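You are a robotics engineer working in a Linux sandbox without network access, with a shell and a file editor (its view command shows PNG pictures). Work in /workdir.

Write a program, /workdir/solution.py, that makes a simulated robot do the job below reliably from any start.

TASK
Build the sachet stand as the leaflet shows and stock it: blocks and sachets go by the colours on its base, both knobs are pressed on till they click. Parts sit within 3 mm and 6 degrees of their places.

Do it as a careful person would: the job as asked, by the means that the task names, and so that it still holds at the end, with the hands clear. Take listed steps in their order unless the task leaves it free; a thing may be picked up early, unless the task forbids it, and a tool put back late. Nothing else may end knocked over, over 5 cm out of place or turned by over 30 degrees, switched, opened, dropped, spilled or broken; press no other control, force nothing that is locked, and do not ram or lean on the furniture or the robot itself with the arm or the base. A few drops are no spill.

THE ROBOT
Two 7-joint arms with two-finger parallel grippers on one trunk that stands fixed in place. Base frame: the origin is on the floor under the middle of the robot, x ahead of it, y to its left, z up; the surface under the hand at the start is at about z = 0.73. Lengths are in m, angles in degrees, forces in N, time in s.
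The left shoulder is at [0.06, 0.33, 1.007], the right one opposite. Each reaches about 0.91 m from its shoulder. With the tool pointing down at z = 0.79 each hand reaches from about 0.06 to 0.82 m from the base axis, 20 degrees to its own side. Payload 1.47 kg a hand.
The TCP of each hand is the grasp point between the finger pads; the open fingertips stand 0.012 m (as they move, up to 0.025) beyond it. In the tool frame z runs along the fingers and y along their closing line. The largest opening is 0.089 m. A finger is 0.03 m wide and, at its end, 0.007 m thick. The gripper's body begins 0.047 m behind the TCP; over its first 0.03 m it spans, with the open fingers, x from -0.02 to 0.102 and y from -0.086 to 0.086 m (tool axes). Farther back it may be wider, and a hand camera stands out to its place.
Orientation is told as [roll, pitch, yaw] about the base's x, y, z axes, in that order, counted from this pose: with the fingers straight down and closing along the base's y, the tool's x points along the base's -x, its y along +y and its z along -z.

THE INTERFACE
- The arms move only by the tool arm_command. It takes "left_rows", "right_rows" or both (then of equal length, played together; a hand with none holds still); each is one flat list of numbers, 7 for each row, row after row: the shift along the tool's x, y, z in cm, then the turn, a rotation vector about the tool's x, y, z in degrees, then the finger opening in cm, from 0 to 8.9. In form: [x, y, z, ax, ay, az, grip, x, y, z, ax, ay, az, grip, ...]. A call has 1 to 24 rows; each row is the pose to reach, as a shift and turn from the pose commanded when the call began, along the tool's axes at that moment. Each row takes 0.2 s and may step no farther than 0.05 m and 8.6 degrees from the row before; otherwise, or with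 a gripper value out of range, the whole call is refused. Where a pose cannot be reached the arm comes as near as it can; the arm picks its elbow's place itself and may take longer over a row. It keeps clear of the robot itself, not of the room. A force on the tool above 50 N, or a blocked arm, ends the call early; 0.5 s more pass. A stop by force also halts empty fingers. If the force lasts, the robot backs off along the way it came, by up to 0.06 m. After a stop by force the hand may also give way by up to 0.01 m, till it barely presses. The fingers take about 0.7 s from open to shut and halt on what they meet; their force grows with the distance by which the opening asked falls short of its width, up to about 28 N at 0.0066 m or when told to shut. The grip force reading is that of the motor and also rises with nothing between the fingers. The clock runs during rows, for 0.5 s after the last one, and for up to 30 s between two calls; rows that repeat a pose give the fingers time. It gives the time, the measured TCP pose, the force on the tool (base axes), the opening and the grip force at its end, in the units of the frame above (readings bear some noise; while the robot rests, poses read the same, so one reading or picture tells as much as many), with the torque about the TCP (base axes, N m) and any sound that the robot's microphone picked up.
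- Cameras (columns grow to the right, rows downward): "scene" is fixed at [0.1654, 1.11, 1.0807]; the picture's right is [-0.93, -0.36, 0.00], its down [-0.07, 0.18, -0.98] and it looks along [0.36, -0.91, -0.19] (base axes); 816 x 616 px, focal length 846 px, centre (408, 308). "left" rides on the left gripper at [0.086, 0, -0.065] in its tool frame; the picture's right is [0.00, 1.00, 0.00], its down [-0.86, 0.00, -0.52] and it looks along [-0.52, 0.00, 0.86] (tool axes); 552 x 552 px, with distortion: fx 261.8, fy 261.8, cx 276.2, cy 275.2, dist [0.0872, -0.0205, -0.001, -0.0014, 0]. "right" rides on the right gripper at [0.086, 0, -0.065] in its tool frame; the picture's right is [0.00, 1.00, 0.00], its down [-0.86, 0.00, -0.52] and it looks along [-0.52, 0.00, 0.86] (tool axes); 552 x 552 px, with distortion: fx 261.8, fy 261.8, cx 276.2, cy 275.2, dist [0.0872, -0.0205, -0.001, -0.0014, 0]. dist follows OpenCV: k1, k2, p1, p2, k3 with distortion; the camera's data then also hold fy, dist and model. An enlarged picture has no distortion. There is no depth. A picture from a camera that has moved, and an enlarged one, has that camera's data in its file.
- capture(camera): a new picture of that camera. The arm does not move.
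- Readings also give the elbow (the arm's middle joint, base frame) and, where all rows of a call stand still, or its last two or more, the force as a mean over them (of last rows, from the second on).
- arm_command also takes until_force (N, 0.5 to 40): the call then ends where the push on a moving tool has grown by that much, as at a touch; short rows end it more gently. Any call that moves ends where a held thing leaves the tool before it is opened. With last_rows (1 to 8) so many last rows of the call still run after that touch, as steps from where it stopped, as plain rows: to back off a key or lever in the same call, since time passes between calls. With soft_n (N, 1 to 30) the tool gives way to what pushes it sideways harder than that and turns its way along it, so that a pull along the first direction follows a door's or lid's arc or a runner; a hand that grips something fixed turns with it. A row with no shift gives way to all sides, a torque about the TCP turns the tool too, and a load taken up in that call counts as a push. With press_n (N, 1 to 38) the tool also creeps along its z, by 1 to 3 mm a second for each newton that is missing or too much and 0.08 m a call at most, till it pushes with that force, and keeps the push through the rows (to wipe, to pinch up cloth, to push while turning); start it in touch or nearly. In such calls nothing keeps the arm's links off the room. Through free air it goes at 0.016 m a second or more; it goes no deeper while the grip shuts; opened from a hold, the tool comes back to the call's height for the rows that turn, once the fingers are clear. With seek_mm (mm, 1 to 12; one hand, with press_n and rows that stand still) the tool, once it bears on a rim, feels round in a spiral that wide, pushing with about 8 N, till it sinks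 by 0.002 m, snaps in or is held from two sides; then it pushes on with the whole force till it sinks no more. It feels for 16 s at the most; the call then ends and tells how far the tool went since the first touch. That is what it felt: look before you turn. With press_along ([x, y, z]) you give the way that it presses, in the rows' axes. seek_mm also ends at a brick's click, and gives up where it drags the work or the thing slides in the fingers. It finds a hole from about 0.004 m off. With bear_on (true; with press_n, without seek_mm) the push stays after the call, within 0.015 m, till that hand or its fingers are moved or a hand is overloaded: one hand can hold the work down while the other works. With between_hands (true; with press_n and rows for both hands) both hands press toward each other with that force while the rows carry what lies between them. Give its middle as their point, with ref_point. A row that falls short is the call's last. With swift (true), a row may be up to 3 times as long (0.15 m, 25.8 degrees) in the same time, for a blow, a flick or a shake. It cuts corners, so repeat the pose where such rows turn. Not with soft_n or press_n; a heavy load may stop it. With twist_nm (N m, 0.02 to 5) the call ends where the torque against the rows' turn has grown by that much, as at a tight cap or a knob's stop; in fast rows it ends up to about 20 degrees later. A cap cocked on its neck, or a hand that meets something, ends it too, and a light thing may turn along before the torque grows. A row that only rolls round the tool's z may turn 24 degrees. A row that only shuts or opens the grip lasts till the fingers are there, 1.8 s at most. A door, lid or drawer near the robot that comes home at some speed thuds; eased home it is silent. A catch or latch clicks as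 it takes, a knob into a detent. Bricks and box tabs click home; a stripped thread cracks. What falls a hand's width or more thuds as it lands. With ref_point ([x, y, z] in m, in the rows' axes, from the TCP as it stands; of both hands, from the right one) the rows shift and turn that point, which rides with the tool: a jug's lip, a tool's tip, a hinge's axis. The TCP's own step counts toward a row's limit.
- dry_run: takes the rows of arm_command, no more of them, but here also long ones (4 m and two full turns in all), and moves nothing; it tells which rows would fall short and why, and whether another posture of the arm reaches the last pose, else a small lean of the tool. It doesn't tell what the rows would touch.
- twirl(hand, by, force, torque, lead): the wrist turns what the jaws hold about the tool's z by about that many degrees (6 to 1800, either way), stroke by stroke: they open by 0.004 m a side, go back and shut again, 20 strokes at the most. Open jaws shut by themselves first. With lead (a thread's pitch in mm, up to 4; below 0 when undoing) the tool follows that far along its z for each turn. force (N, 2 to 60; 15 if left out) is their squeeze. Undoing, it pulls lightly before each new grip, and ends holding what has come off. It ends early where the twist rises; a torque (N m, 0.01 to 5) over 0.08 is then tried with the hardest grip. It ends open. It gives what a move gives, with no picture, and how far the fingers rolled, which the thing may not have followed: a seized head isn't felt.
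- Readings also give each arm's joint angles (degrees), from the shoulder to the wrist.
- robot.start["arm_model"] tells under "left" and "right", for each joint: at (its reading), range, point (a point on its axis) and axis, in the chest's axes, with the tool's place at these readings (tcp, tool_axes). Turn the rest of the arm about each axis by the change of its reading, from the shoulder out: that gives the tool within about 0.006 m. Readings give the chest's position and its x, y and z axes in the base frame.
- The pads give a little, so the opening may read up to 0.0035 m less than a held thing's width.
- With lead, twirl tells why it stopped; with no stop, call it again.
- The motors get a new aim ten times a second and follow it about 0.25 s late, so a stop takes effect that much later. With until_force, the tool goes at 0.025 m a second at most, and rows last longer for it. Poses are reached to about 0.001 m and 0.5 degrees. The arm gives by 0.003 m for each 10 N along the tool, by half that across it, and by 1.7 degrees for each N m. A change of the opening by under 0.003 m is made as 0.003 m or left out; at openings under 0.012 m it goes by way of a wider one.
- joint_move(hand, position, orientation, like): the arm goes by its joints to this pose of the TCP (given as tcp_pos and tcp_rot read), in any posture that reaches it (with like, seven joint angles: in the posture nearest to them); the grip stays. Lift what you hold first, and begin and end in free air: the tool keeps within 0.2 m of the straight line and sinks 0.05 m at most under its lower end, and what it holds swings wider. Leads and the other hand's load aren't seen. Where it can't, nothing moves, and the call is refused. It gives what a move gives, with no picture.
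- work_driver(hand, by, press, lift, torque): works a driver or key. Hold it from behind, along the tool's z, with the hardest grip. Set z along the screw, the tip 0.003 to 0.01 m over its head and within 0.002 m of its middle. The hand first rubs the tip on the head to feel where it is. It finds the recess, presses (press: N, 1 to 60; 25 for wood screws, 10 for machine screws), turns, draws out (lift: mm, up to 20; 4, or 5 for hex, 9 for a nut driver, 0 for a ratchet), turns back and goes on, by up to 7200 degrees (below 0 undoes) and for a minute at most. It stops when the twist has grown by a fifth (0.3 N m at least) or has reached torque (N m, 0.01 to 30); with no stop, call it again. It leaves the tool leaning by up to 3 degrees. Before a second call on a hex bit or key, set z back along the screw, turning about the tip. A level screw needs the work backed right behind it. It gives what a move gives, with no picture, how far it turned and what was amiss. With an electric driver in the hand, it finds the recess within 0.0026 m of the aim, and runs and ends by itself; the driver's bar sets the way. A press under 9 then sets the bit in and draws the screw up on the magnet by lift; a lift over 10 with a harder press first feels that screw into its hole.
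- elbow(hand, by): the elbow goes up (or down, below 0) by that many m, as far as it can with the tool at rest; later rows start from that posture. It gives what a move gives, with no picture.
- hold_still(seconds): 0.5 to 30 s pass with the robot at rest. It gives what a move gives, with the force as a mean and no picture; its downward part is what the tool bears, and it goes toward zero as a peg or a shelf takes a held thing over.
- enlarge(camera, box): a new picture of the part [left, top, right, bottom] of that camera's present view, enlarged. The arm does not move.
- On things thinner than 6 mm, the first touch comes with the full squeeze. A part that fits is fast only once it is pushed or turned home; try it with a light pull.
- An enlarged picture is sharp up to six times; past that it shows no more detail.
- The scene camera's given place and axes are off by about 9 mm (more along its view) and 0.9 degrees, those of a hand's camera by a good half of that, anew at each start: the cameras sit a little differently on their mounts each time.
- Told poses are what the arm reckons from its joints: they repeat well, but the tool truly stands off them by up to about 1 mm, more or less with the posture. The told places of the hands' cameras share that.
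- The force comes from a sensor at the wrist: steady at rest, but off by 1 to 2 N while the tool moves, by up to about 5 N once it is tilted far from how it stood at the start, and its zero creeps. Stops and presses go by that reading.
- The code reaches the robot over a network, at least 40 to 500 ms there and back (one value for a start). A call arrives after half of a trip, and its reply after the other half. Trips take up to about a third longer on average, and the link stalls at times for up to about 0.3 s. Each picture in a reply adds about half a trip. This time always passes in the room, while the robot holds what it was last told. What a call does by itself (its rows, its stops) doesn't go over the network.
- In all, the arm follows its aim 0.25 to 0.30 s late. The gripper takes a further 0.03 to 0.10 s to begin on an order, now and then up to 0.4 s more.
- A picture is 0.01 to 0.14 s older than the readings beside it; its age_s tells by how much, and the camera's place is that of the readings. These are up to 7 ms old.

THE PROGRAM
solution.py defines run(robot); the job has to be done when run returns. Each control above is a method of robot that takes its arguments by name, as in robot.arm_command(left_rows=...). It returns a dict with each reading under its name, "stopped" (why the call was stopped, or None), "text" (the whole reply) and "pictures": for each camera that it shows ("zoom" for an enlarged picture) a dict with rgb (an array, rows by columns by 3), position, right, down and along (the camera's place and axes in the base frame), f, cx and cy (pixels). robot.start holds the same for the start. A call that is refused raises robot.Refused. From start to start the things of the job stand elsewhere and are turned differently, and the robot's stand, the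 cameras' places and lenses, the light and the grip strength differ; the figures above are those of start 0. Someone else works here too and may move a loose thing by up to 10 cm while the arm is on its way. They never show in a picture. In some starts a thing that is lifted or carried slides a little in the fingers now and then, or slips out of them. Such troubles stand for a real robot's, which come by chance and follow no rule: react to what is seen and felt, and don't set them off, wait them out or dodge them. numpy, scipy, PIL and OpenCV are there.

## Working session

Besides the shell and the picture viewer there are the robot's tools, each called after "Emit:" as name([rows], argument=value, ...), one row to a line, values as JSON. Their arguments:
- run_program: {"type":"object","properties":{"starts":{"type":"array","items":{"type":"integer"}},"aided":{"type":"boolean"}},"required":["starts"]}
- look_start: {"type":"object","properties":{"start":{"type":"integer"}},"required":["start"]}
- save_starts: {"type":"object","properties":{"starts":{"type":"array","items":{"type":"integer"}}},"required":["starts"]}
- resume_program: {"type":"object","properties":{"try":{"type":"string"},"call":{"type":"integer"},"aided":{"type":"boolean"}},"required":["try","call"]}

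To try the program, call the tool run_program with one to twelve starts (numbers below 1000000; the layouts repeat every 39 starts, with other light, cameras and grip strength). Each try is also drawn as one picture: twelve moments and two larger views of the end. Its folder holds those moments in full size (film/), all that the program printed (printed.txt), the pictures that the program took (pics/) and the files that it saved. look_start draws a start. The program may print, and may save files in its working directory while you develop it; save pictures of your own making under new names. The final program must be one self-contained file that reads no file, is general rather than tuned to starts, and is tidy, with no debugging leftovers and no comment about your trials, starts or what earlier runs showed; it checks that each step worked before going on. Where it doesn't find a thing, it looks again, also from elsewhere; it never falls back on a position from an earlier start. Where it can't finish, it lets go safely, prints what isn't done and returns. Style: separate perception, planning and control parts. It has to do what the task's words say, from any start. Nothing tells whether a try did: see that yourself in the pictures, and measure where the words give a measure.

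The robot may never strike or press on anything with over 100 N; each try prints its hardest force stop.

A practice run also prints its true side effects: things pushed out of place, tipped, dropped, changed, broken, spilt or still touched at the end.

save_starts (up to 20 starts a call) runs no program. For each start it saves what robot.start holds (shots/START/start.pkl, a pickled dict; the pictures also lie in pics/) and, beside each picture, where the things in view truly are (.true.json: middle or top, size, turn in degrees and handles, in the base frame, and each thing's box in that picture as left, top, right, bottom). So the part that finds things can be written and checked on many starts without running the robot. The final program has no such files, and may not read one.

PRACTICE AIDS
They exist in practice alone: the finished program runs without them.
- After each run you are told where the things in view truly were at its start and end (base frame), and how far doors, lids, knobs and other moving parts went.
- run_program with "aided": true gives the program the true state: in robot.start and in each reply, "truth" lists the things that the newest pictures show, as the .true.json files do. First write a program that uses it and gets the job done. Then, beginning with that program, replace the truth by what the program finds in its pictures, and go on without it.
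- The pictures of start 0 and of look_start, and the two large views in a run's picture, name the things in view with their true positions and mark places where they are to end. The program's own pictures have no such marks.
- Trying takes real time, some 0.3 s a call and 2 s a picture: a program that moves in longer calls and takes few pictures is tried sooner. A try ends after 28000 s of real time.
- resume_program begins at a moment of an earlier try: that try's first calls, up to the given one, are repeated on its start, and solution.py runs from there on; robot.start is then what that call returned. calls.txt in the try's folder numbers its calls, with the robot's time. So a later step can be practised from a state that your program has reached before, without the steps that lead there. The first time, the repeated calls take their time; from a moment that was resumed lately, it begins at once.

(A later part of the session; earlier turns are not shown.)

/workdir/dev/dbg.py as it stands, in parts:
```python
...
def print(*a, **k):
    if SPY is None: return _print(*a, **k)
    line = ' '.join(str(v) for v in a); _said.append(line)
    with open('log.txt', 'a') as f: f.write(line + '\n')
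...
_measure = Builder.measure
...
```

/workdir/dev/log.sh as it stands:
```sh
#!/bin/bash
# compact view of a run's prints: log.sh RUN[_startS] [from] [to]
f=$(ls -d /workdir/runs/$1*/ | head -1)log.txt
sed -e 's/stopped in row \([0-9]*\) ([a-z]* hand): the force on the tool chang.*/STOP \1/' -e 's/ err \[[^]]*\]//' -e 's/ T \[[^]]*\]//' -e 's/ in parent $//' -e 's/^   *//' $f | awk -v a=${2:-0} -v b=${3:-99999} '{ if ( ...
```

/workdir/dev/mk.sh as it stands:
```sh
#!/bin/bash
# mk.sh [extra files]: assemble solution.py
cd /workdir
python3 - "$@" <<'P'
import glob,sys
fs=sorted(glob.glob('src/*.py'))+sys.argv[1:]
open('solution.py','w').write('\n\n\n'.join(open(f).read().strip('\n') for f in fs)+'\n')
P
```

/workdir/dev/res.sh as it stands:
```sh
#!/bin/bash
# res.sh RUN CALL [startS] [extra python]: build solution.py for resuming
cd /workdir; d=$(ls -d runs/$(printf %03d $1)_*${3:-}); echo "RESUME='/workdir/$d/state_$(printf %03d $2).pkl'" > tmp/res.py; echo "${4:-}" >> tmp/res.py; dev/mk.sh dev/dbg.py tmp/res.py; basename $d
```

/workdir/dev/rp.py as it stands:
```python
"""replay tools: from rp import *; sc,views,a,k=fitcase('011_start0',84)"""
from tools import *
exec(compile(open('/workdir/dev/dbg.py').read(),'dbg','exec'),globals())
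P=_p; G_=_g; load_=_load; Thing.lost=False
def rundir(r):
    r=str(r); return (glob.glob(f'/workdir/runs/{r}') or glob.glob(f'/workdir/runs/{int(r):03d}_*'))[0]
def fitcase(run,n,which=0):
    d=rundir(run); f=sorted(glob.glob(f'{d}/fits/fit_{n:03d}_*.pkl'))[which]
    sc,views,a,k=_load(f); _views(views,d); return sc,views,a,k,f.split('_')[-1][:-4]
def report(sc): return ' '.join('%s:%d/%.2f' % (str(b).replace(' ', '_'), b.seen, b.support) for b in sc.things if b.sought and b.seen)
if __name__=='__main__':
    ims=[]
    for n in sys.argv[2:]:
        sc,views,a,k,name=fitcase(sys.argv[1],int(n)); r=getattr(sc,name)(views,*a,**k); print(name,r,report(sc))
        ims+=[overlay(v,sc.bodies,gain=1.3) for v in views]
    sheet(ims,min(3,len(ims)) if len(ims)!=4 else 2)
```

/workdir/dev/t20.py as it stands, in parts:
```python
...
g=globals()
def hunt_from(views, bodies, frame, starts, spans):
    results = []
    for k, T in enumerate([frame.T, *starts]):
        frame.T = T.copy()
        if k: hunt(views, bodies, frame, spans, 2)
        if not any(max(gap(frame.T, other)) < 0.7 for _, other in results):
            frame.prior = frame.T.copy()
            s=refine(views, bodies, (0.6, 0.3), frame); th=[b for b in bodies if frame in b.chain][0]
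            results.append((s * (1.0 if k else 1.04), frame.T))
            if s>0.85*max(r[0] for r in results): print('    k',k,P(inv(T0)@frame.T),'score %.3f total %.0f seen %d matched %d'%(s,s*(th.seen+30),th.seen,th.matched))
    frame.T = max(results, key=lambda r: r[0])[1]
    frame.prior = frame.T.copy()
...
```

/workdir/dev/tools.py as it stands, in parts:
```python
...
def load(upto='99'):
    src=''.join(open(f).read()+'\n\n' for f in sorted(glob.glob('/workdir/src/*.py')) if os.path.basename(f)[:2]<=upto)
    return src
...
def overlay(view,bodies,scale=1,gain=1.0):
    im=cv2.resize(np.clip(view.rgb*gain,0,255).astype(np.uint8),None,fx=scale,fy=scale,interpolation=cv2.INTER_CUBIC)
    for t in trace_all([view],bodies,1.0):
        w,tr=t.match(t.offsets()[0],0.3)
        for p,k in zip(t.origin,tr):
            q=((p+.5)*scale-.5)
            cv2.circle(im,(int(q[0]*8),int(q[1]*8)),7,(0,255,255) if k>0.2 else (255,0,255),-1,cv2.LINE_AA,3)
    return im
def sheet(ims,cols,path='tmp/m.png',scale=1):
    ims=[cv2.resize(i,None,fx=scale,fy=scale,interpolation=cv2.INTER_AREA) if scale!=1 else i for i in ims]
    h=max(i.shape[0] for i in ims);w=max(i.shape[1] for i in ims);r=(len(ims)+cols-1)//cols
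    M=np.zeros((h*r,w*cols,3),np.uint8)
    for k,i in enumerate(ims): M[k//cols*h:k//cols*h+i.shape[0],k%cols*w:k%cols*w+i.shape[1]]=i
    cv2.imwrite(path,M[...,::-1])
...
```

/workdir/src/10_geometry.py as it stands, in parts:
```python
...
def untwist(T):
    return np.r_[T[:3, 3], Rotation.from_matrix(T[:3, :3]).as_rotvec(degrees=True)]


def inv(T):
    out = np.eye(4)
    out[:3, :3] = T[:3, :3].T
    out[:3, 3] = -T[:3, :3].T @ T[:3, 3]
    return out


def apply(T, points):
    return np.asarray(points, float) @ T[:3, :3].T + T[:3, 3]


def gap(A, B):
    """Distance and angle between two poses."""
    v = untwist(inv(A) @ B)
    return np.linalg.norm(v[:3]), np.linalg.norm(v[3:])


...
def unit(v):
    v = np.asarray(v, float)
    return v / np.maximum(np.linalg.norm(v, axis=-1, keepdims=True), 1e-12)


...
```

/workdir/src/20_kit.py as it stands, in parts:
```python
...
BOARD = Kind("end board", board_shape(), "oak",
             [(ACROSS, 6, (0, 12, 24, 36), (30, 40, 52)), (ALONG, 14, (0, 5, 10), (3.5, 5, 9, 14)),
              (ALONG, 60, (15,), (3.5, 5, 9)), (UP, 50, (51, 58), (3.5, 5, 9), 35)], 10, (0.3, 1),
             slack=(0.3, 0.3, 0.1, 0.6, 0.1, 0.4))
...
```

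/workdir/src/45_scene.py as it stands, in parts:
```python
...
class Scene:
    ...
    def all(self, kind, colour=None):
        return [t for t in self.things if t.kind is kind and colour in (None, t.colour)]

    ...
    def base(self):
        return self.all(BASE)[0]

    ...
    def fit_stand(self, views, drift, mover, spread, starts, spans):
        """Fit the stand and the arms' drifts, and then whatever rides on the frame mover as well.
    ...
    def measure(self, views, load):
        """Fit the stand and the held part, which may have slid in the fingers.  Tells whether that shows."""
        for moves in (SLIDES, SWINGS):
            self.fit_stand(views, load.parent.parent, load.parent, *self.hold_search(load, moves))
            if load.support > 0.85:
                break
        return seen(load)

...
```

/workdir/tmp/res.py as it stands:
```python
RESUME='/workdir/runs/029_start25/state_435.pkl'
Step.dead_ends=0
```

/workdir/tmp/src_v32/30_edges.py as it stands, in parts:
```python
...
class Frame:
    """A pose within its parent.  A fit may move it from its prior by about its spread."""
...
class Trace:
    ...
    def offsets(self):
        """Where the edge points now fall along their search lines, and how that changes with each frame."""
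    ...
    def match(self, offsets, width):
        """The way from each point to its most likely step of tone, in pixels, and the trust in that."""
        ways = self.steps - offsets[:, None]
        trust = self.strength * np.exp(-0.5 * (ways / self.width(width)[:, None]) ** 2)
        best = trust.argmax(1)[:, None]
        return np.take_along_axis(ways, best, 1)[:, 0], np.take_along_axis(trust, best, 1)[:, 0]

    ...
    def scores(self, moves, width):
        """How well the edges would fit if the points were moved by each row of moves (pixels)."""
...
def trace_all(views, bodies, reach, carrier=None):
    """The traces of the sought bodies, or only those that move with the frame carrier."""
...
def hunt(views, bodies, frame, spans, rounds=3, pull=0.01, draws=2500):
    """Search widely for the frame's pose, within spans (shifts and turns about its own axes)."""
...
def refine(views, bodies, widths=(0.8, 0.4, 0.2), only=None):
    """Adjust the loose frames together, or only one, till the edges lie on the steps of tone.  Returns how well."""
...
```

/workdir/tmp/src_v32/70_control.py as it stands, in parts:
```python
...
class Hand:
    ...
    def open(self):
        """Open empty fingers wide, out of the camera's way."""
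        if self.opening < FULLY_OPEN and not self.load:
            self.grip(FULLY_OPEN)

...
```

```bash
cd /workdir; cat dev/t20.py; cat > dev/t25.py <<'E'
from rp import *
import rp
def hunt_from(views, bodies, frame, starts, spans):
    results = []; T0=frame.T.copy()
    for k, T in enumerate([frame.T, *starts]):
        frame.T = T.copy()
        if k: hunt(views, bodies, frame, spans, 2)
        h=frame.T.copy()
        if not any(max(gap(frame.T, other)) < 0.7 for _, other in results):
            frame.prior = frame.T.copy()
            results.append((refine(views, bodies, (0.6, 0.3), frame) * (1.0 if k else 1.04), frame.T))
            print('   ',k,P(inv(T0)@h),P(inv(T0)@frame.T),'%.3f'%results[-1][0])
    frame.T = max(results, key=lambda r: r[0])[1]
    frame.prior = frame.T.copy()
Scene.fit_stand.__globals__['hunt_from']=hunt_from
for a in sys.argv[1:]:
    run,n=a.split(':')
    sc,views,a,k,name=fitcase(run,int(n)); T0=a[0].parent.T.copy(); r=getattr(sc,name)(views,*a,**k); print(run,n,name,r,P(inv(T0)@a[0].parent.T),P(a[0].parent.parent.T),report(sc))
E
dev/log.sh 032_start46 301 313 | grep -v '^low' | head; dev/log.sh 031_start33 344 358 | grep -v '^low' | head -8;  ./py dev/t25.py 032_start50:316 032_start46:305
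```

```text
from rp import *
import sys
g=globals()
def hunt_from(views, bodies, frame, starts, spans):
    results = []
    for k, T in enumerate([frame.T, *starts]):
        frame.T = T.copy()
        if k: hunt(views, bodies, frame, spans, 2)
        if not any(max(gap(frame.T, other)) < 0.7 for _, other in results):
            frame.prior = frame.T.copy()
            s=refine(views, bodies, (0.6, 0.3), frame); th=[b for b in bodies if frame in b.chain][0]
            results.append((s * (1.0 if k else 1.04), frame.T))
            if s>0.85*max(r[0] for r in results): print('    k',k,P(inv(T0)@frame.T),'score %.3f total %.0f seen %d matched %d'%(s,s*(th.seen+30),th.seen,th.matched))
    frame.T = max(results, key=lambda r: r[0])[1]
    frame.prior = frame.T.copy()
import tools; tools.hunt_from=hunt_from
for run,n in (('032_start52',243),('032_start52',219),('032_start52',189),('032_start49',221),('029_start24',208),('029_start24',213)):
    sc,views,a,k,name=fitcase(run,n); T0=a[0].parent.T.copy(); print(run,n); r=sc.measure(views,*a)
#301 552s l [560.4 349.1 845.7] F [-0.3, -0.1, -0.1] w 0.0061  
-- #301 552s insert left tilt 0 open/drop (18, 3) cost 1.7 (0.3s)
fit_305_measure 5.3s base:629/0.62 end_board:429/0.86 end_board:256/0.92 side_rail:793/0.93 red_block:339/0.85 green_block:326/0.88 blue_block:171/0.94 True
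miss (-1.0 1.2 78.4 | -1.2 0.8 -0.5) hold (-1.3 -0.6 -3.7 | -1.2 -0.5 0.0) drift (0.3 0.2 0.5 | 0.1 0.0 0.1) (0.0 0.2 -1.1 | 0.0 0.1 -0.1) base (620.4 50.7 730.0 | -0.0 -0.0 90.2)
#306 562s l [579.6  17.9 854.2] F [-1.2, -0.3, 1.1] w 0.0061  
fit_311_measure 5.8s base:753/0.65 end_board:555/0.89 end_board:222/0.90 side_rail:831/0.94 red_block:335/0.80 green_block:329/0.81 blue_block:164/0.88 True
miss (-1.3 1.0 55.2 | -0.1 0.4 -0.5) hold (-2.4 -0.7 -5.0 | -1.3 -0.6 0.2) drift (0.5 -0.1 0.8 | 0.1 0.0 0.1) (0.0 -0.2 -0.7 | 0.0 0.0 -0.1) base (621.1 50.5 730.0 | -0.0 -0.0 90.3)
#312 570s l [580.3  19.3 826.5] F [-1.4, -0.1, 0.4] w 0.0061 STOP 16  
#313 572s l [579.5  18.7 822.8] F [-2.8, -0.2, 1.2] w 0.0061 STOP 5 ( 
#344 553s l [512.1 309.7 846. ] F [0.8, 0.0, -0.8] w 0.0061  
-- #344 553s insert left tilt 0 open/drop (13, 3) cost 2.4 (0.2s)
fit_349_measure 3.1s base:320/0.81 end_board:548/0.91 end_board:250/0.88 side_rail:697/0.88 side_rail:486/0.91 red_block:203/0.84 green_block:24/0.92 blue_block:183/0.93 True
miss (1.0 -0.3 76.8 | 1.0 -0.1 -0.2) hold (1.2 -0.2 -1.9 | 1.0 -0.1 0.1) drift (-0.9 0.1 0.2 | 0.1 -0.0 -0.0) (0.1 -0.4 -1.3 | -0.0 0.1 0.1) base (611.3 50.4 730.0 | -0.0 0.0 85.6)
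#350 565s l [657.1  80.1 856.1] F [0.6, -0.1, -0.7] w 0.0061  
fit_355_measure 4.8s base:480/0.72 end_board:577/0.94 end_board:415/0.88 side_rail:571/0.88 side_rail:553/0.86 red_block:144/0.92 green_block:28/0.96 blue_block:174/0.97 True
miss (1.0 -0.2 54.9 | -0.0 -0.2 -0.3) hold (1.5 -0.2 -2.1 | 1.0 0.0 0.3) drift (-1.0 -0.3 0.5 | -0.0 -0.0 -0.0) (0.2 -0.2 -1.3 | 0.1 0.0 0.0) base (611.6 50.1 730.0 | -0.0 0.0 85.6)
#356 572s l [657.2  82.4 817.7] F [0.7, 2.3, -0.4] w 0.0061 STOP 19  
    0 (0.0 0.0 0.0 | 0.0 0.0 0.0) (-0.1 -1.1 -0.5 | -0.0 0.9 0.2) 0.273
    1 (-5.0 0.0 -3.4 | 0.0 -0.6 0.0) (-4.1 -0.4 -3.9 | -2.4 -0.6 0.0) 0.563
    2 (-4.7 0.0 -3.3 | 0.0 -0.6 0.0) (-4.0 -0.3 -3.9 | -2.4 -0.6 0.0) 0.563
    3 (-5.0 0.0 -1.0 | 0.0 1.0 0.0) (-6.3 -1.0 -1.9 | -0.8 0.9 0.2) 0.297
    4 (1.3 0.0 4.0 | 0.0 4.7 0.0) (-0.4 -1.0 2.5 | -0.0 4.5 0.2) 0.242
    5 (-4.6 0.0 19.1 | 0.0 -4.0 0.0) (-3.9 0.2 19.4 | -0.3 -3.6 -0.2) 0.118
    6 (4.4 0.0 5.1 | 0.0 11.6 0.0) (3.5 -0.8 4.5 | -0.2 11.1 0.3) 0.223
    7 (-3.5 0.0 -1.2 | 0.0 -4.0 0.0) (-4.8 -0.9 -2.0 | -0.2 -3.7 0.3) 0.262
032_start50 316 measure True (-3.6 -0.3 -3.4 | -2.6 -0.6 -0.0) (0.8 -0.2 -0.2 | 0.1 0.1 -0.0) base:692/0.73 end_board:411/0.85 end_board:272/0.89 side_rail:792/0.90 red_block:344/0.85 green_block:353/0.85 blue_block:152/0.78
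    0 (0.0 0.0 0.0 | 0.0 0.0 0.0) (-2.0 -0.9 0.5 | -0.6 0.1 0.3) 0.223
    1 (-1.0 0.0 -3.4 | 0.0 -0.3 0.0) (-1.5 -0.8 -3.9 | -1.1 -0.5 0.2) 0.616
    2 (-0.9 0.0 -3.5 | 0.0 -0.3 0.0) (-1.5 -0.8 -3.9 | -1.1 -0.5 0.2) 0.616
    3 (-2.3 0.0 -1.0 | 0.0 1.1 0.0) (-1.8 -0.9 -3.7 | -0.8 -0.3 0.3) 0.471
    4 (-2.5 0.0 5.7 | 0.0 1.5 0.0) (-2.7 -0.8 4.7 | -0.2 1.2 0.3) 0.193
    5 (-0.9 0.0 11.0 | 0.0 5.0 0.0) (-2.7 -1.0 9.8 | -0.5 4.8 0.5) 0.177
    6 (-1.7 0.0 4.2 | 0.0 4.7 0.0) (-3.1 -1.0 3.0 | -0.3 4.2 0.4) 0.189
    7 (0.4 0.0 -0.1 | 0.0 -4.0 0.0) (-0.9 -0.7 -0.8 | 0.1 -3.9 0.3) 0.224
032_start46 305 measure True (-1.3 -0.6 -3.7 | -1.2 -0.5 0.0) (0.3 0.2 0.5 | 0.1 0.0 0.1) base:629/0.62 end_board:429/0.86 end_board:256/0.92 side_rail:793/0.93 red_block:339/0.85 green_block:326/0.88 blue_block:171/0.94
```

```bash
cd /workdir; dev/res.sh 32 311 start50 "
_m0 = Builder.measure
def _m1(s, hand, step, close):
    seat = _m0(s, hand, step, close)
    print('   believed', hand.load.middle, _p(hand.load.world), 'base', s.scene.base.middle, [t.middle for t in s.scene.all(BOARD)])
    for t in SPY.truth or ():
        if any(k in t['name'] for k in ('rail', 'base', 'board')): print('   truth', {k: v for k, v in t.items() if k != 'box'})
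    if close: raise Stuck('enough')
    return seat
Builder.measure = _m1
Builder.stand_clear = lambda s: None
"
```

```text
032_start50
```

Emit:
resume_program(try="032_start50", call=311, aided=true)

```text
start 50: the program ran to its end; ended at 616 s after 12 calls; force stops 0; side effects: st rail1 is still touched; picture: runs/033_start50/film.png
truly, at the start (base frame, m): stand base middle [0.626, 0.105, 0.738], turned -95.0 degrees; end board middle [0.527, 0.322, 0.816], turned 0.0 degrees; side rail middle [0.595, 0.398, 0.755], turned 0.0 degrees; end board middle [0.663, 0.322, 0.816], turned 0.0 degrees; side rail middle [0.595, 0.36, 0.755], turned 0.0 degrees; top bar middle [0.44, 0.102, 0.736], turned -91.0 degrees; drinks sign middle [0.595, 0.284, 0.758], turned 0.0 degrees; sachet block middle [0.7, -0.086, 0.748], turned -85.0 degrees; lime sachet middle [0.58, -0.185, 0.775], turned -90.0 degrees; lime sachet middle [0.682, -0.185, 0.775], turned -90.0 degrees; sachet block middle [0.444, -0.097, 0.748], turned 63.0 degrees; cherry sachet middle [0.509, -0.185, 0.775], turned -90.0 degrees; cherry sachet middle [0.611, -0.185, 0.775], turned -90.0 degrees; sachet block middle [0.559, -0.07, 0.748], turned 0.0 degrees; plum sachet middle [0.543, -0.185, 0.775], turned -90.0 degrees; plum sachet middle [0.645, -0.185, 0.775], turned -90.0 degrees
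truly, at the end (base frame, m): stand base middle [0.626, 0.105, 0.738], turned -95.0 degrees; end board middle [0.618, 0.0, 0.817], turned -5.0 degrees; side rail middle [0.595, 0.398, 0.755], turned 0.0 degrees; end board middle [0.635, 0.209, 0.817], turned -5.0 degrees; side rail middle [0.584, 0.108, 0.821], turned 86.0 degrees; top bar middle [0.44, 0.102, 0.736], turned -91.0 degrees; drinks sign middle [0.595, 0.284, 0.758], turned 0.0 degrees; sachet block middle [0.632, 0.171, 0.759], turned -4.0 degrees; lime sachet middle [0.631, 0.156, 0.786], turned 176.0 degrees; lime sachet middle [0.633, 0.185, 0.786], turned 175.0 degrees; sachet block middle [0.627, 0.105, 0.759], turned 175.0 degrees; cherry sachet middle [0.625, 0.09, 0.786], turned 175.0 degrees; cherry sachet middle [0.628, 0.119, 0.786], turned 175.0 degrees; sachet block middle [0.621, 0.039, 0.759], turned -4.0 degrees; plum sachet middle [0.62, 0.025, 0.786], turned 175.0 degrees; plum sachet middle [0.622, 0.053, 0.786], turned 175.0 degrees
<run_path>.Stuck: enough; END calls 323 sim 614.9 real 14 waiting 11 | fitted 0
```

```bash
cd /workdir; cut -c1-260 runs/033_start50/log.txt | head -40
```

```text
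-- #311 0s insert left tilt 0 open/drop (13, 3) cost 2.1 (0.1s)
   fit_316_measure 1.4s base:646/0.83 end_board:415/0.87 end_board:278/0.87 side_rail:834/0.92 red_block:315/0.92 green_block:339/0.89 blue_block:130/0.89 True
      miss (0.8 -2.0 76.1 | -1.9 -0.0 0.2) hold (-0.4 -0.7 -0.5 | -1.6 -0.1 -0.2) drift (0.6 1.5 -0.4 | -0.1 0.0 -0.1) (0.3 0.7 -1.5 | -0.0 0.1 0.1) base (626.6 106.0 730.0 | -0.0 -0.0 85.7)
   believed [585.95 109.97 842.13] (586.6 109.9 822.1 | -1.5 -1.4 85.8) base [626.55 106.01 738.  ] [array([618.52,   1.28, 817.  ]), array([634.42, 210.89, 817.01])]
   truth {'name': 'stand base', 'centre': [0.626, 0.105, 0.738], 'size': [0.25, 0.112, 0.016], 'yaw': -95.0, 'tilt': 0, 'foot_top_z': [0.73, 0.746]}
   truth {'name': 'end board', 'centre': [0.618, 0.0, 0.817], 'size': [0.11, 0.006, 0.162], 'yaw': -5.0, 'tilt': 0, 'foot_top_z': [0.736, 0.898]}
   truth {'name': 'side rail', 'centre': [0.595, 0.398, 0.755], 'size': [0.25, 0.006, 0.04], 'yaw': 0.0, 'tilt': 0, 'foot_top_z': [0.735, 0.775]}
   truth {'name': 'end board', 'centre': [0.635, 0.209, 0.817], 'size': [0.11, 0.006, 0.162], 'yaw': -5.0, 'tilt': 0, 'foot_top_z': [0.736, 0.898]}
   truth {'name': 'side rail', 'centre': [0.586, 0.109, 0.842], 'size': [0.25, 0.006, 0.04], 'yaw': 86.0, 'tilt': 1, 'foot_top_z': [0.822, 0.862]}
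   #317 615s l [581.6  75.4 857. ] F [-0.4, -0.5, -1.5] w 0.006  
   fit_323_measure 1.9s base:937/0.88 end_board:573/0.91 end_board:210/0.89 side_rail:977/0.89 red_block:443/0.92 green_block:469/0.98 blue_block:129/0.90 True
      miss (0.5 0.5 54.4 | 0.2 0.1 0.1) hold (-0.1 -0.7 -0.1 | -1.3 -0.0 -0.3) drift (0.6 1.7 -0.1 | -0.1 0.0 -0.1) (0.5 1.0 -1.6 | -0.0 0.1 0.0) base (626.2 105.9 730.0 | -0.0 -0.0 85.8)
   believed [583.91 109.75 820.36] (583.8 109.7 800.4 | 0.1 0.2 85.8) base [626.22 105.89 738.  ] [array([618.34,   1.28, 816.98]), array([634.1 , 210.75, 817.01])]
   truth {'name': 'stand base', 'centre': [0.626, 0.105, 0.738], 'size': [0.25, 0.112, 0.016], 'yaw': -95.0, 'tilt': 0, 'foot_top_z': [0.73, 0.746]}
   truth {'name': 'end board', 'centre': [0.618, 0.0, 0.817], 'size': [0.11, 0.006, 0.162], 'yaw': -5.0, 'tilt': 0, 'foot_top_z': [0.736, 0.898]}
   truth {'name': 'side rail', 'centre': [0.595, 0.398, 0.755], 'size': [0.25, 0.006, 0.04], 'yaw': 0.0, 'tilt': 0, 'foot_top_z': [0.735, 0.775]}
   truth {'name': 'end board', 'centre': [0.635, 0.209, 0.817], 'size': [0.11, 0.006, 0.162], 'yaw': -5.0, 'tilt': 0, 'foot_top_z': [0.736, 0.898]}
   truth {'name': 'side rail', 'centre': [0.584, 0.108, 0.821], 'size': [0.25, 0.006, 0.04], 'yaw': 86.0, 'tilt': 1, 'foot_top_z': [0.8, 0.841]}
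Traceback (most recent call last):
  File "solution.py", line 2695, in run
    b.build(); b.stand_clear()
    ~~~~~~~^^
  File "solution.py", line 2520, in build
    self.carry_out(step)
    ~~~~~~~~~~~~~~^^^^^^
  File "solution.py", line 2507, in carry_out
    self.advance(step)
    ~~~~~~~~~~~~^^^^^^
  File "solution.py", line 2638, in _a
    _dump('state_%03d.pkl' % SPY.n, s); s._t = _time.time(); s._step = step; _adv(s, step)
                                                                             ~~~~^^^^^^^^^
  File "solution.py", line 2495, in advance
    self.deliver(holder, step)
    ~~~~~~~~~~~~^^^^^^^^^^^^^^
  File "solution.py", line 2458, in deliver
    return self.insert(step, next((p for p in fair if self.way(hand, hover(hand, p.sites[0]))), fair[0]))
           ~~~~~~~~~~~^^^^^^^^^^^^^^^^^^^^^^^^^^^^^^^^^^^^^^^^^^^^^^^^^^^^^^^^^^^^^^^^^^^^^^^^^^^^^^^^^^^
  File "solution.py", line 2668, in g
    print('-- #%d %.0fs' % (SPY.n, SPY.t), name, text(*a), '(%.1fs)' % (_time.time() - s._t)); return f(s, *a)
                                                                                                      ~^^^^^^^
```

```bash
cd /workdir; cat > dev/t26.py <<'E'
from rp import *
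def per_view(sc,views):
    for v in views:
        s=refine([v],sc.bodies,(0.2,),Frame()) if 0 else None
        ts=trace_all([v],sc.bodies,0.6); out=[]
        for t in ts:
            tr=t.match(t.offsets()[0],0.3)[1]; out.append('%s:%d/%.2f'%(str(t.body)[:9].replace(' ','_'),t.count,(tr>0.2).mean()))
        print('    ',v.file,P(v.drift.T),' '.join(out))
for a in sys.argv[1:]:
    run,n=a.split(':')
    sc,views,a,k,name=fitcase(run,int(n)); T0=a[0].parent.T.copy(); print('before base',P(sc.base.T),[P(v.drift.T) for v in views]); r=getattr(sc,name)(views,*a,**k); print(run,n,name,r,'hold',P(inv(T0)@a[0].parent.T),'base',P(sc.base.T))
    per_view(sc,views)
    w=views[0]; print('   LOS in hold frame',unit(apply(inv(a[0].parent.world),w.T[:3,3])), 'eye',w.T[:3,3], [P(t.T) for t in sc.all(BOARD)])
    ims=[overlay(v,sc.bodies,gain=1.3) for v in views]
sheet(ims,2)
E
./py dev/t26.py 033_start50:316 032_start50:316; cat dev/tools.py | head -60
```

```text
before base (627.3 106.2 730.0 | -0.0 -0.0 85.8) ['(0.2 0.4 -1.2 | -0.0 0.0 0.1)', '(0.0 0.0 0.0 | 0.0 0.0 0.0)', '(0.2 0.4 -1.2 | -0.0 0.0 0.1)']
033_start50 316 measure True hold (-0.4 -0.7 -0.5 | -1.6 -0.1 -0.2) base (626.6 106.0 730.0 | -0.0 -0.0 85.7)
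     314_zoom (0.3 0.7 -1.5 | -0.0 0.1 0.1) base:342/0.83 end_board:317/0.88 end_board:123/0.83 side_rail:341/0.93 red_block:94/0.89 green_blo:88/0.81 blue_bloc:65/0.86
     315_zoom (0.6 1.5 -0.4 | -0.1 0.0 -0.1) base:143/1.00 end_board:23/0.83 end_board:32/0.91 side_rail:146/0.89 red_block:125/0.90 green_blo:165/0.91
     316_zoom (0.3 0.7 -1.5 | -0.0 0.1 0.1) base:160/0.64 end_board:75/0.88 end_board:123/0.92 side_rail:349/0.93 red_block:94/0.95 green_blo:88/0.95 blue_bloc:65/0.94
   LOS in hold frame [-0.73 -0.49 -0.48] eye [ 352.17 -207.76 1050.9 ] ['(-105.1 0.2 6.0 | -0.0 0.0 -90.2)', '(105.1 -0.0 6.0 | -0.0 0.0 -90.0)']
before base (627.3 106.2 730.0 | -0.0 -0.0 85.8) ['(0.2 0.4 -1.2 | -0.0 0.0 0.1)', '(0.0 0.0 0.0 | 0.0 0.0 0.0)', '(0.2 0.4 -1.2 | -0.0 0.0 0.1)']
032_start50 316 measure True hold (-3.6 -0.3 -3.4 | -2.6 -0.6 -0.0) base (628.2 105.8 730.0 | -0.0 -0.0 85.8)
     314_zoom (-0.2 -0.2 -1.2 | -0.0 0.1 0.0) base:340/0.71 end_board:316/0.89 end_board:123/0.88 side_rail:334/0.94 red_block:98/0.95 green_blo:91/0.84 blue_bloc:67/0.84
     315_zoom (0.8 -0.2 -0.2 | 0.1 0.1 -0.0) base:193/0.80 end_board:22/0.14 end_board:26/0.81 side_rail:129/0.71 red_block:152/0.71 green_blo:173/0.82 blue_bloc:23/0.13
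     316_zoom (-0.2 -0.2 -1.2 | -0.0 0.1 0.0) base:157/0.69 end_board:73/0.90 end_board:123/0.93 side_rail:330/0.92 red_block:98/0.96 green_blo:91/0.96 blue_bloc:67/0.93
   LOS in hold frame [-0.73 -0.48 -0.48] eye [ 353.27 -208.04 1051.26] ['(-105.1 0.3 6.0 | -0.1 0.1 -90.3)', '(105.1 0.2 6.0 | -0.1 0.1 -90.2)']
import glob,pickle,sys,os,json,time
def load(upto='99'):
    src=''.join(open(f).read()+'\n\n' for f in sorted(glob.glob('/workdir/src/*.py')) if os.path.basename(f)[:2]<=upto)
    return src
exec(compile(load(os.environ.get('UPTO','99')),'src','exec'),globals())
np.set_printoptions(suppress=True,linewidth=200,precision=2)
def overlay(view,bodies,scale=1,gain=1.0):
    im=cv2.resize(np.clip(view.rgb*gain,0,255).astype(np.uint8),None,fx=scale,fy=scale,interpolation=cv2.INTER_CUBIC)
    for t in trace_all([view],bodies,1.0):
        w,tr=t.match(t.offsets()[0],0.3)
        for p,k in zip(t.origin,tr):
            q=((p+.5)*scale-.5)
            cv2.circle(im,(int(q[0]*8),int(q[1]*8)),7,(0,255,255) if k>0.2 else (255,0,255),-1,cv2.LINE_AA,3)
    return im
def sheet(ims,cols,path='tmp/m.png',scale=1):
    ims=[cv2.resize(i,None,fx=scale,fy=scale,interpolation=cv2.INTER_AREA) if scale!=1 else i for i in ims]
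    h=max(i.shape[0] for i in ims);w=max(i.shape[1] for i in ims);r=(len(ims)+cols-1)//cols
    M=np.zeros((h*r,w*cols,3),np.uint8)
    for k,i in enumerate(ims): M[k//cols*h:k//cols*h+i.shape[0],k%cols*w:k%cols*w+i.shape[1]]=i
    cv2.imwrite(path,M[...,::-1])
def fit_dims(make,dims,free,views,T,others=(),widths=(0.8,0.5,0.3,0.2,0.2),spread=(5,5,0.01,0.01,0.01,5)):
    """fit named dimensions of a shape together with its pose; cameras fixed"""
    dims=dict(dims); body=Body(make(**dims),T,spread)
    for width in widths:
        for it in range(2):
            body.shape=make(**dims); rows=[];rhs=[]
            for t in trace_all(views,[body,*others],3*width,body):
                o,bb,bc=t.offsets(); ways,trust=t.match(o,width)
                eye=apply(inv(body.T),t.view.T[:3,3])
                P0=body.shape.outline(eye)[0]
                from scipy.spatial import cKDTree
                idx=cKDTree(P0).query(t.points)[1]; cols=[]
                for k in free:
                    P1=make(**{**dims,k:dims[k]+1e-4}).outline(eye)[0]
                    if len(P1)!=len(P0): P1=2*P0-make(**{**dims,k:dims[k]-1e-4}).outline(eye)[0]
                    cols.append((((P1-P0)[idx]/1e-4)*bb[:,:3]).sum(1))
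                w=np.sqrt(trust)/t.width(width)/2
                rows.append(np.c_[bb,np.array(cols).T.reshape(t.count,-1)]*w[:,None]); rhs.append(ways*w)
            A=np.vstack(rows);b=np.concatenate(rhs); st=np.r_[1/np.array(spread,float)**2,np.full(len(free),.3)]
            C=np.linalg.inv(A.T@A+np.diag(st)); g=A.T@b; g[:6]-=st[:6]*untwist(inv(body.prior)@body.T); x=C@g
            body.T=body.T@twist(x[:6])
            for k,d in zip(free,x[6:]): dims[k]+=d
    body.shape=make(**dims)
    print('pose',body.T[:3,3],heading(body.T).round(2),'lean',lean(body.T).round(2),' '.join(f'{k}={dims[k]:.2f}±{s:.2f}' for k,s in zip(free,np.sqrt(np.diag(C))[6:])))
    return dims,body
MOUNT0={'left':Frame(twist([1.89,-0.31,7.52,0.36,-0.22,-0.09])),'right':Frame(twist([-3.42,1.37,-2,-0.31,0.01,0.19]))}
def getlog(run):
    log=pickle.load(open(glob.glob(f'/workdir/runs/{run:03d}_*/log.pkl')[0],'rb')); return log
def rect(view,O,U,V,ur,vr,S,gamma=.75,tick=10):
    """rectify: image right = U, image up = V"""
    u,v=np.meshgrid(np.arange(ur[0]*S,ur[1]*S)/S,np.arange(vr[1]*S,vr[0]*S,-1)/S)
    X=np.array(O,float)+u[...,None]*np.array(U,float)+v[...,None]*np.array(V,float)
    im=cv2.remap(view.rgb,view.project(X).astype(np.float32),None,cv2.INTER_CUBIC); im=(255*(im/255.)**gamma).astype(np.uint8)
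    g=im.copy()
    for k in range(int(np.ceil(ur[0]/tick))*tick,int(ur[1]),tick):
        x=int((k-ur[0])*S); g[:,x]=(0,255,255); cv2.putText(im,str(k),(x+2,12),0,.38,(255,0,0));cv2.putText(g,str(k),(x+2,12),0,.38,(255,0,0))
    for k in range(int(np.ceil(vr[0]/tick))*tick+tick,int(vr[1]),tick):
        y=int((vr[1]-k)*S); g[y]=(0,255,255); cv2.putText(im,str(k),(0,y-2),0,.38,(255,0,0));cv2.putText(g,str(k),(0,y-2),0,.38,(255,0,0))
    return cv2.addWeighted(im,.7,g,.3,0)
```

```bash
cd /workdir; cat > dev/t27.py <<'E'
from rp import *
G=Scene.fit_stand.__globals__; H=G['hunt']
def hunt2(views,bodies,frame,spans,*a,**k):
    if k.get('pull')==0.1:
        T0=frame.T.copy(); ts=trace_all(views,bodies,8,frame); sl=[t.offsets()[1][frame] for t in ts]
        g=np.mgrid[-5:5.1:0.25,-5:5.1:0.25,-3:3.1:0.5].reshape(3,-1).T; g=np.c_[g,np.zeros_like(g)]
        s=sum(t.scores(g@S.T,0.3) for t,S in zip(ts,sl)); n=sum(t.count for t in ts); kept=[]
        for i in np.argsort(-s):
            if all(np.linalg.norm((g[i]-g[j])[:2])>1.1 for j in kept): kept.append(i)
            if len(kept)==4: break
        print('   peaks',n,['%s %.2f'%(g[i][:3],s[i]/n) for i in kept],'from',P(T0))
        H(views,bodies,frame,spans,*a,**k); print('   hunted',P(frame.T),'base',P(sc.base.T)); return
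    H(views,bodies,frame,spans,*a,**k)
G['hunt']=hunt2
for a in sys.argv[1:]:
    run,n=a.split(':')
    sc,views,a,k,name=fitcase(run,int(n)); T0=a[0].parent.T.copy(); r=getattr(sc,name)(views,*a,**k); print(run,n,name,r,'hold',P(inv(T0)@a[0].parent.T),'base',P(sc.base.T),P(a[0].parent.parent.T))
E
./py dev/t27.py 033_start50:316 032_start50:316 032_start50:323 032_start46:305 032_start46:311 031_start33:349 031_start33:355
```

```text
   peaks 473 ['[ 1.25  3.   -0.5 ] 0.57', '[ 1.25 -0.75 -1.5 ] 0.47', '[ 1.25  1.75 -2.  ] 0.43', '[ 1.25 -2.25 -1.5 ] 0.40'] from (0.0 0.0 0.0 | 0.0 0.0 0.0)
   hunted (1.1 2.5 -0.9 | 0.0 0.0 0.0) base (627.8 106.5 730.0 | -0.0 -0.0 85.7)
033_start50 316 measure True hold (-0.4 -0.7 -0.5 | -1.6 -0.1 -0.2) base (626.6 106.0 730.0 | -0.0 -0.0 85.7) (0.6 1.5 -0.4 | -0.1 0.0 -0.1)
   peaks 455 ['[ 1.5  3.  -0.5] 0.59', '[ 1.5 -1.  -1. ] 0.47', '[ 1.5  -2.25 -1.  ] 0.40', '[ 1.5   1.75 -2.5 ] 0.40'] from (0.0 0.0 0.0 | 0.0 0.0 0.0)
   hunted (1.5 -1.2 -0.4 | 0.0 0.0 0.0) base (627.8 106.5 730.0 | -0.0 -0.0 85.7)
032_start50 316 measure True hold (-3.6 -0.3 -3.4 | -2.6 -0.6 -0.0) base (628.2 105.8 730.0 | -0.0 -0.0 85.8) (0.8 -0.2 -0.2 | 0.1 0.1 -0.0)
   peaks 706 ['[0.25 3.75 0.  ] 0.58', '[0. 5. 2.] 0.48', '[0.  0.5 1. ] 0.47', '[ 0.  -2.5  1. ] 0.41'] from (0.8 -0.2 -0.2 | 0.1 0.1 -0.0)
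   hunted (0.8 0.2 0.2 | 0.1 0.1 -0.0) base (628.4 106.2 730.0 | -0.0 -0.0 85.8)
032_start50 323 measure True hold (0.1 -0.2 0.5 | 0.3 0.3 -0.2) base (628.3 105.9 730.0 | -0.0 -0.0 85.8) (0.9 0.3 0.2 | 0.2 -0.0 0.1)
   peaks 405 ['[0.75 3.25 0.  ] 0.55', '[-4.5  3.  -0.5] 0.44', '[ 0.5 -5.   1. ] 0.44', '[0.5 4.5 2. ] 0.42'] from (0.0 0.0 0.0 | 0.0 0.0 0.0)
   hunted (0.6 0.0 0.2 | 0.0 0.0 0.0) base (620.5 50.9 730.0 | -0.0 -0.0 90.1)
032_start46 305 measure True hold (-1.3 -0.6 -3.7 | -1.2 -0.5 0.0) base (620.4 50.7 730.0 | -0.0 -0.0 90.2) (0.3 0.2 0.5 | 0.1 0.0 0.1)
   peaks 341 ['[ 0.5  3.5 -0.5] 0.55', '[-4.5  3.5 -0.5] 0.46', '[0.5  4.75 1.5 ] 0.43', '[ 0.5 -5.   0. ] 0.42'] from (0.3 0.2 0.5 | 0.1 0.0 0.1)
   hunted (0.9 -0.2 0.6 | 0.1 0.0 0.1) base (620.9 50.9 730.0 | -0.0 -0.0 90.1)
032_start46 311 measure True hold (-1.1 -0.0 -1.2 | -0.1 -0.1 0.1) base (621.1 50.5 730.0 | -0.0 -0.0 90.3) (0.5 -0.1 0.8 | 0.1 0.0 0.1)
   peaks 449 ['[-1.75  0.5   1.  ] 0.49', '[-1.75 -0.75 -1.5 ] 0.43', '[-1.75  3.5   1.  ] 0.42', '[-2.    1.75  2.5 ] 0.41'] from (0.0 0.0 0.0 | 0.0 0.0 0.0)
   hunted (-1.9 0.3 0.5 | 0.0 0.0 0.0) base (611.2 51.1 730.0 | -0.0 0.0 85.7)
031_start33 349 measure True hold (1.2 -0.2 -1.9 | 1.0 -0.1 0.1) base (611.3 50.4 730.0 | -0.0 0.0 85.6) (-0.9 0.1 0.2 | 0.1 -0.0 -0.0)
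   peaks 370 ['[-1.   -0.75 -0.5 ] 0.47', '[-1.25  1.5   3.  ] 0.45', '[-1.   5.  -0.5] 0.42', '[-0.5  -1.75 -2.5 ] 0.39'] from (-0.9 0.1 0.2 | 0.1 -0.0 -0.0)
   hunted (-2.0 -0.3 0.2 | 0.1 -0.0 -0.0) base (611.7 51.0 730.0 | -0.0 0.0 85.7)
031_start33 355 measure True hold (0.2 0.1 -0.1 | 0.0 0.2 0.1) base (611.6 50.1 730.0 | -0.0 0.0 85.6) (-1.0 -0.3 0.5 | -0.0 -0.0 -0.0)
```

```bash
cd /workdir; cat > dev/t28.py <<'E'
from rp import *
G=Scene.fit_stand.__globals__; H=G['hunt']
class Done(Exception): pass
def hunt2(views,bodies,frame,spans,*a,**k):
    if k.get('pull')==0.1:
        T0=frame.T.copy(); ts=trace_all(views,bodies,9,frame)
        if not ts: raise Done
        sl=[t.offsets()[1][frame] for t in ts]
        g=np.mgrid[-6:6.1:0.33,-6:6.1:0.33,-3:3.1:0.66].reshape(3,-1).T; g=np.c_[g,np.zeros_like(g)]
        s=sum(t.scores(g@S.T,0.3) for t,S in zip(ts,sl)); n=sum(t.count for t in ts); kept=[]
        for i in np.argsort(-s):
            if all(np.linalg.norm((g[i]-g[j])[:2])>1.3 for j in kept): kept.append(i)
            if len(kept)==2: break
        res=[]
        for sp,pull in (((2.5,2.5,2,0,0,0),0.1),((4.5,4.5,2,0,0,0),0.1)):
            frame.T=T0.copy(); H(views,bodies,frame,sp,2,pull=pull); res.append(untwist(inv(T0)@frame.T)[:3])
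        OUT.append((tag,n,g[kept[0]][:3],s[kept[0]]/n,g[kept[1]][:3],s[kept[1]]/n,*res)); raise Done
    H(views,bodies,frame,spans,*a,**k)
G['hunt']=hunt2
OUT=[]
for d in sorted(glob.glob('/workdir/runs/%s_start*'%sys.argv[1])):
    ns=[int(os.path.basename(f)[4:7]) for f in sorted(glob.glob(d+'/fits/fit_*_measure.pkl'))]
    for n in ns:
        if any(0<n-m<9 for m in ns): continue
        try: sc,views,a,k,name=fitcase(os.path.basename(d),n)
        except Exception as e: continue
        tag=(os.path.basename(d),n,a[0].kind.name)
        try: sc.measure(views,*a)
        except Done: pass
pickle.dump(OUT,open('/workdir/tmp/t28_%s.pkl'%sys.argv[1],'wb'))
E
(OMP_NUM_THREADS=1 ./py dev/t28.py 031 & OMP_NUM_THREADS=1 ./py dev/t28.py 032; wait); python3 - <<'E'
import pickle,numpy as np
np.set_printoptions(precision=1,suppress=True)
O=sum((pickle.load(open('/workdir/tmp/t28_%s.pkl'%r,'rb')) for r in('031','032')),[])
print(len(O), 'peak |xy| percentiles',np.percentile([np.abs(o[2][:2]).max() for o in O],[50,80,90,95,99]),'z',np.percentile([abs(o[2][2]) for o in O],[50,90,99]))
for t,n,p,s,p2,s2,a,b in O:
    if np.linalg.norm((p-a)[:2])>1.2 or np.linalg.norm((p-b)[:2])>1.2: print(t,n,p,'%.2f'%s,p2,'%.2f'%s2,'old',a,'new',b)
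E
```

```text
411 peak |xy| percentiles [1.  1.7 2.  2.6 3.2] z [0.4 1.7 3. ]
('031_start26', 376, 'top bar') 270 [-3.  -0.7 -2.3] 0.62 [-4.  -1.7  2.3] 0.59 old [-0.1 -0.9 -0. ] new [-3.4 -1.  -0.4]
('031_start26', 404, 'knob') 55 [ 1.9  0.9 -2.3] 0.61 [ 0.6  0.9 -0.4] 0.59 old [ 0.6  0.9 -0.3] new [ 0.7  1.2 -0.7]
('031_start27', 409, 'knob') 25 [0.9 0.3 2.3] 0.55 [ 3.6  0.3 -1. ] 0.54 old [-0.7  0.4  0.1] new [1.7 0.4 1.1]
('031_start29', 441, 'knob') 35 [-2.  -0.1  1. ] 0.59 [ 0.9 -0.1 -2.3] 0.59 old [-0.8  0.  -0.4] new [-0.8  0.1 -0.3]
('031_start30', 486, 'knob') 34 [ 2.2  1.3 -3. ] 0.68 [ 0.9  1.3 -1.7] 0.68 old [-0.2  1.2 -0.3] new [-0.   1.2 -0.6]
('031_start31', 410, 'knob') 58 [ 1.9  0.9 -3. ] 0.55 [ 0.6  0.9 -1. ] 0.52 old [ 0.5  1.  -0.9] new [ 0.9  1.  -1.4]
('031_start32', 396, 'knob') 55 [-2.7 -0.1  2.9] 0.55 [-0.7 -0.1  0.3] 0.50 old [-0.9 -0.2  0.5] new [-1.6 -0.2  1.3]
('031_start32', 433, 'knob') 18 [-1.  -0.4  2.3] 0.63 [ 0.6 -0.4  0.3] 0.63 old [ 0.6 -0.5  0.2] new [ 0.9 -0.4 -0.2]
('031_start34', 416, 'knob') 29 [-5.3 -0.1  2.3] 0.67 [ 0.3  0.3 -0.4] 0.63 old [-0.7  0.1  0.7] new [-0.5  0.1  0.5]
('031_start35', 425, 'knob') 34 [ 1.9  0.6 -3. ] 0.57 [ 0.3  0.6 -1. ] 0.55 old [-0.5  0.7 -0.1] new [-0.3  0.8 -0.4]
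('031_start35', 459, 'knob') 24 [ 2.9 -0.1 -1. ] 0.58 [ 0.3 -0.1  2.3] 0.57 old [1.7 0.  0.6] new [ 2.1 -0.1  0. ]
('031_start37', 387, 'knob') 35 [ 2.2 -1.  -2.3] 0.64 [ 0.6 -1.  -0.4] 0.63 old [ 0.  -1.1  0.2] new [ 0.3 -1.1  0. ]
('031_start37', 417, 'knob') 36 [ 1.9 -0.7 -2.3] 0.55 [ 0.3 -0.7 -0.4] 0.55 old [-0.2 -0.6  0.1] new [-0.3 -0.6  0.1]
('032_start38', 405, 'knob') 30 [ 3.6 -1.7 -3. ] 0.56 [ 2.2 -2.  -1. ] 0.54 old [ 1.1 -1.9  0.2] new [ 2.2 -1.9 -1.2]
('032_start38', 439, 'knob') 29 [-1.7 -0.4  1.6] 0.70 [-0.1 -0.7 -0.4] 0.69 old [-0.4 -0.5 -0.1] new [-0.3 -0.6 -0.2]
('032_start40', 464, 'side rail') 75 [2.6 2.9 1. ] 0.53 [1.3 2.9 2.9] 0.50 old [-0.6  1.9  0.7] new [2.8 2.8 0.3]
('032_start40', 547, 'knob') 36 [ 1.6 -0.4 -3. ] 0.40 [-0.7 -0.7 -0.4] 0.40 old [-0.2 -0.6 -1. ] new [-0.6 -0.6 -0.6]
('032_start41', 400, 'knob') 51 [-1.7  0.6  2.9] 0.57 [-0.4  0.3  1. ] 0.53 old [-0.4  0.4  1.1] new [-0.6  0.4  1.2]
('032_start42', 301, 'side rail') 419 [-3.4 -1.7  1.6] 0.55 [-3.  -0.4  0.3] 0.44 old [-2.4  1.6  0.4] new [-3.2 -1.3  0.3]
('032_start42', 414, 'knob') 48 [-2.7 -0.7  2.3] 0.62 [ 0.3 -0.4 -1. ] 0.59 old [-0.2 -0.5 -0.5] new [-0.6 -0.5 -0. ]
('032_start43', 381, 'knob') 47 [-1.4  1.3  2.9] 0.48 [ 3.6  0.9 -3. ] 0.47 old [0.5 1.1 0.7] new [0.6 1.2 0.5]
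('032_start43', 414, 'knob') 52 [-1.4 -1.   2.3] 0.69 [ 0.3 -1.   0.3] 0.65 old [-0.2 -1.   0.7] new [ 0.1 -1.   0.3]
('032_start45', 419, 'knob') 25 [-1.7 -1.4  2.3] 0.64 [ 0.3 -1.4  0.3] 0.64 old [-0.1 -1.3  0.5] new [ 0.4 -1.3  0.1]
('032_start46', 305, 'side rail') 405 [0.6 3.2 0.3] 0.56 [-4.7  3.2  0.3] 0.45 old [0.6 0.  0.2] new [0.7 3.2 0.1]
('032_start46', 327, 'side rail') 342 [ 0.6  3.2 -1. ] 0.54 [ 0.6 -5.3 -0.4] 0.44 old [ 0.6 -0.6 -0. ] new [ 0.8  3.2 -0.5]
('032_start46', 433, 'knob') 13 [-2.  -0.4  1.6] 0.57 [-0.4 -0.4 -0.4] 0.56 old [-0.6 -0.5 -0. ] new [-0.9 -0.4  0.3]
('032_start49', 377, 'side rail') 42 [ 2.2 -0.7 -3. ] 0.49 [ 0.9 -0.7 -1. ] 0.47 old [ 0.4 -0.8 -0.4] new [ 0.6 -0.8 -0.7]
('032_start49', 429, 'knob') 59 [-1.   0.3  2.9] 0.65 [0.3 0.3 1. ] 0.63 old [0.2 0.2 1.1] new [0.6 0.3 0.7]
('032_start50', 316, 'side rail') 455 [ 1.6  2.9 -1. ] 0.58 [ 1.6 -1.  -1.7] 0.46 old [ 1.5 -1.2 -0.4] new [ 1.6  3.1 -0.3]
('032_start50', 340, 'side rail') 716 [ 0.6  2.9 -1.7] 0.54 [0.3 4.6 1. ] 0.53 old [ 0.4 -0.2 -0.9] new [ 0.5  3.  -0.8]
('032_start50', 357, 'side rail') 888 [0.6 3.2 0.3] 0.60 [0.3 4.6 2.3] 0.42 old [ 0.4 -0.1 -0.2] new [0.5 3.3 0.2]
('032_start50', 646, 'knob') 22 [-1.7 -1.   2.9] 0.73 [-0.1 -1.   1. ] 0.69 old [ 0.3 -0.8  0.4] new [ 0.2 -0.9  0.8]
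```

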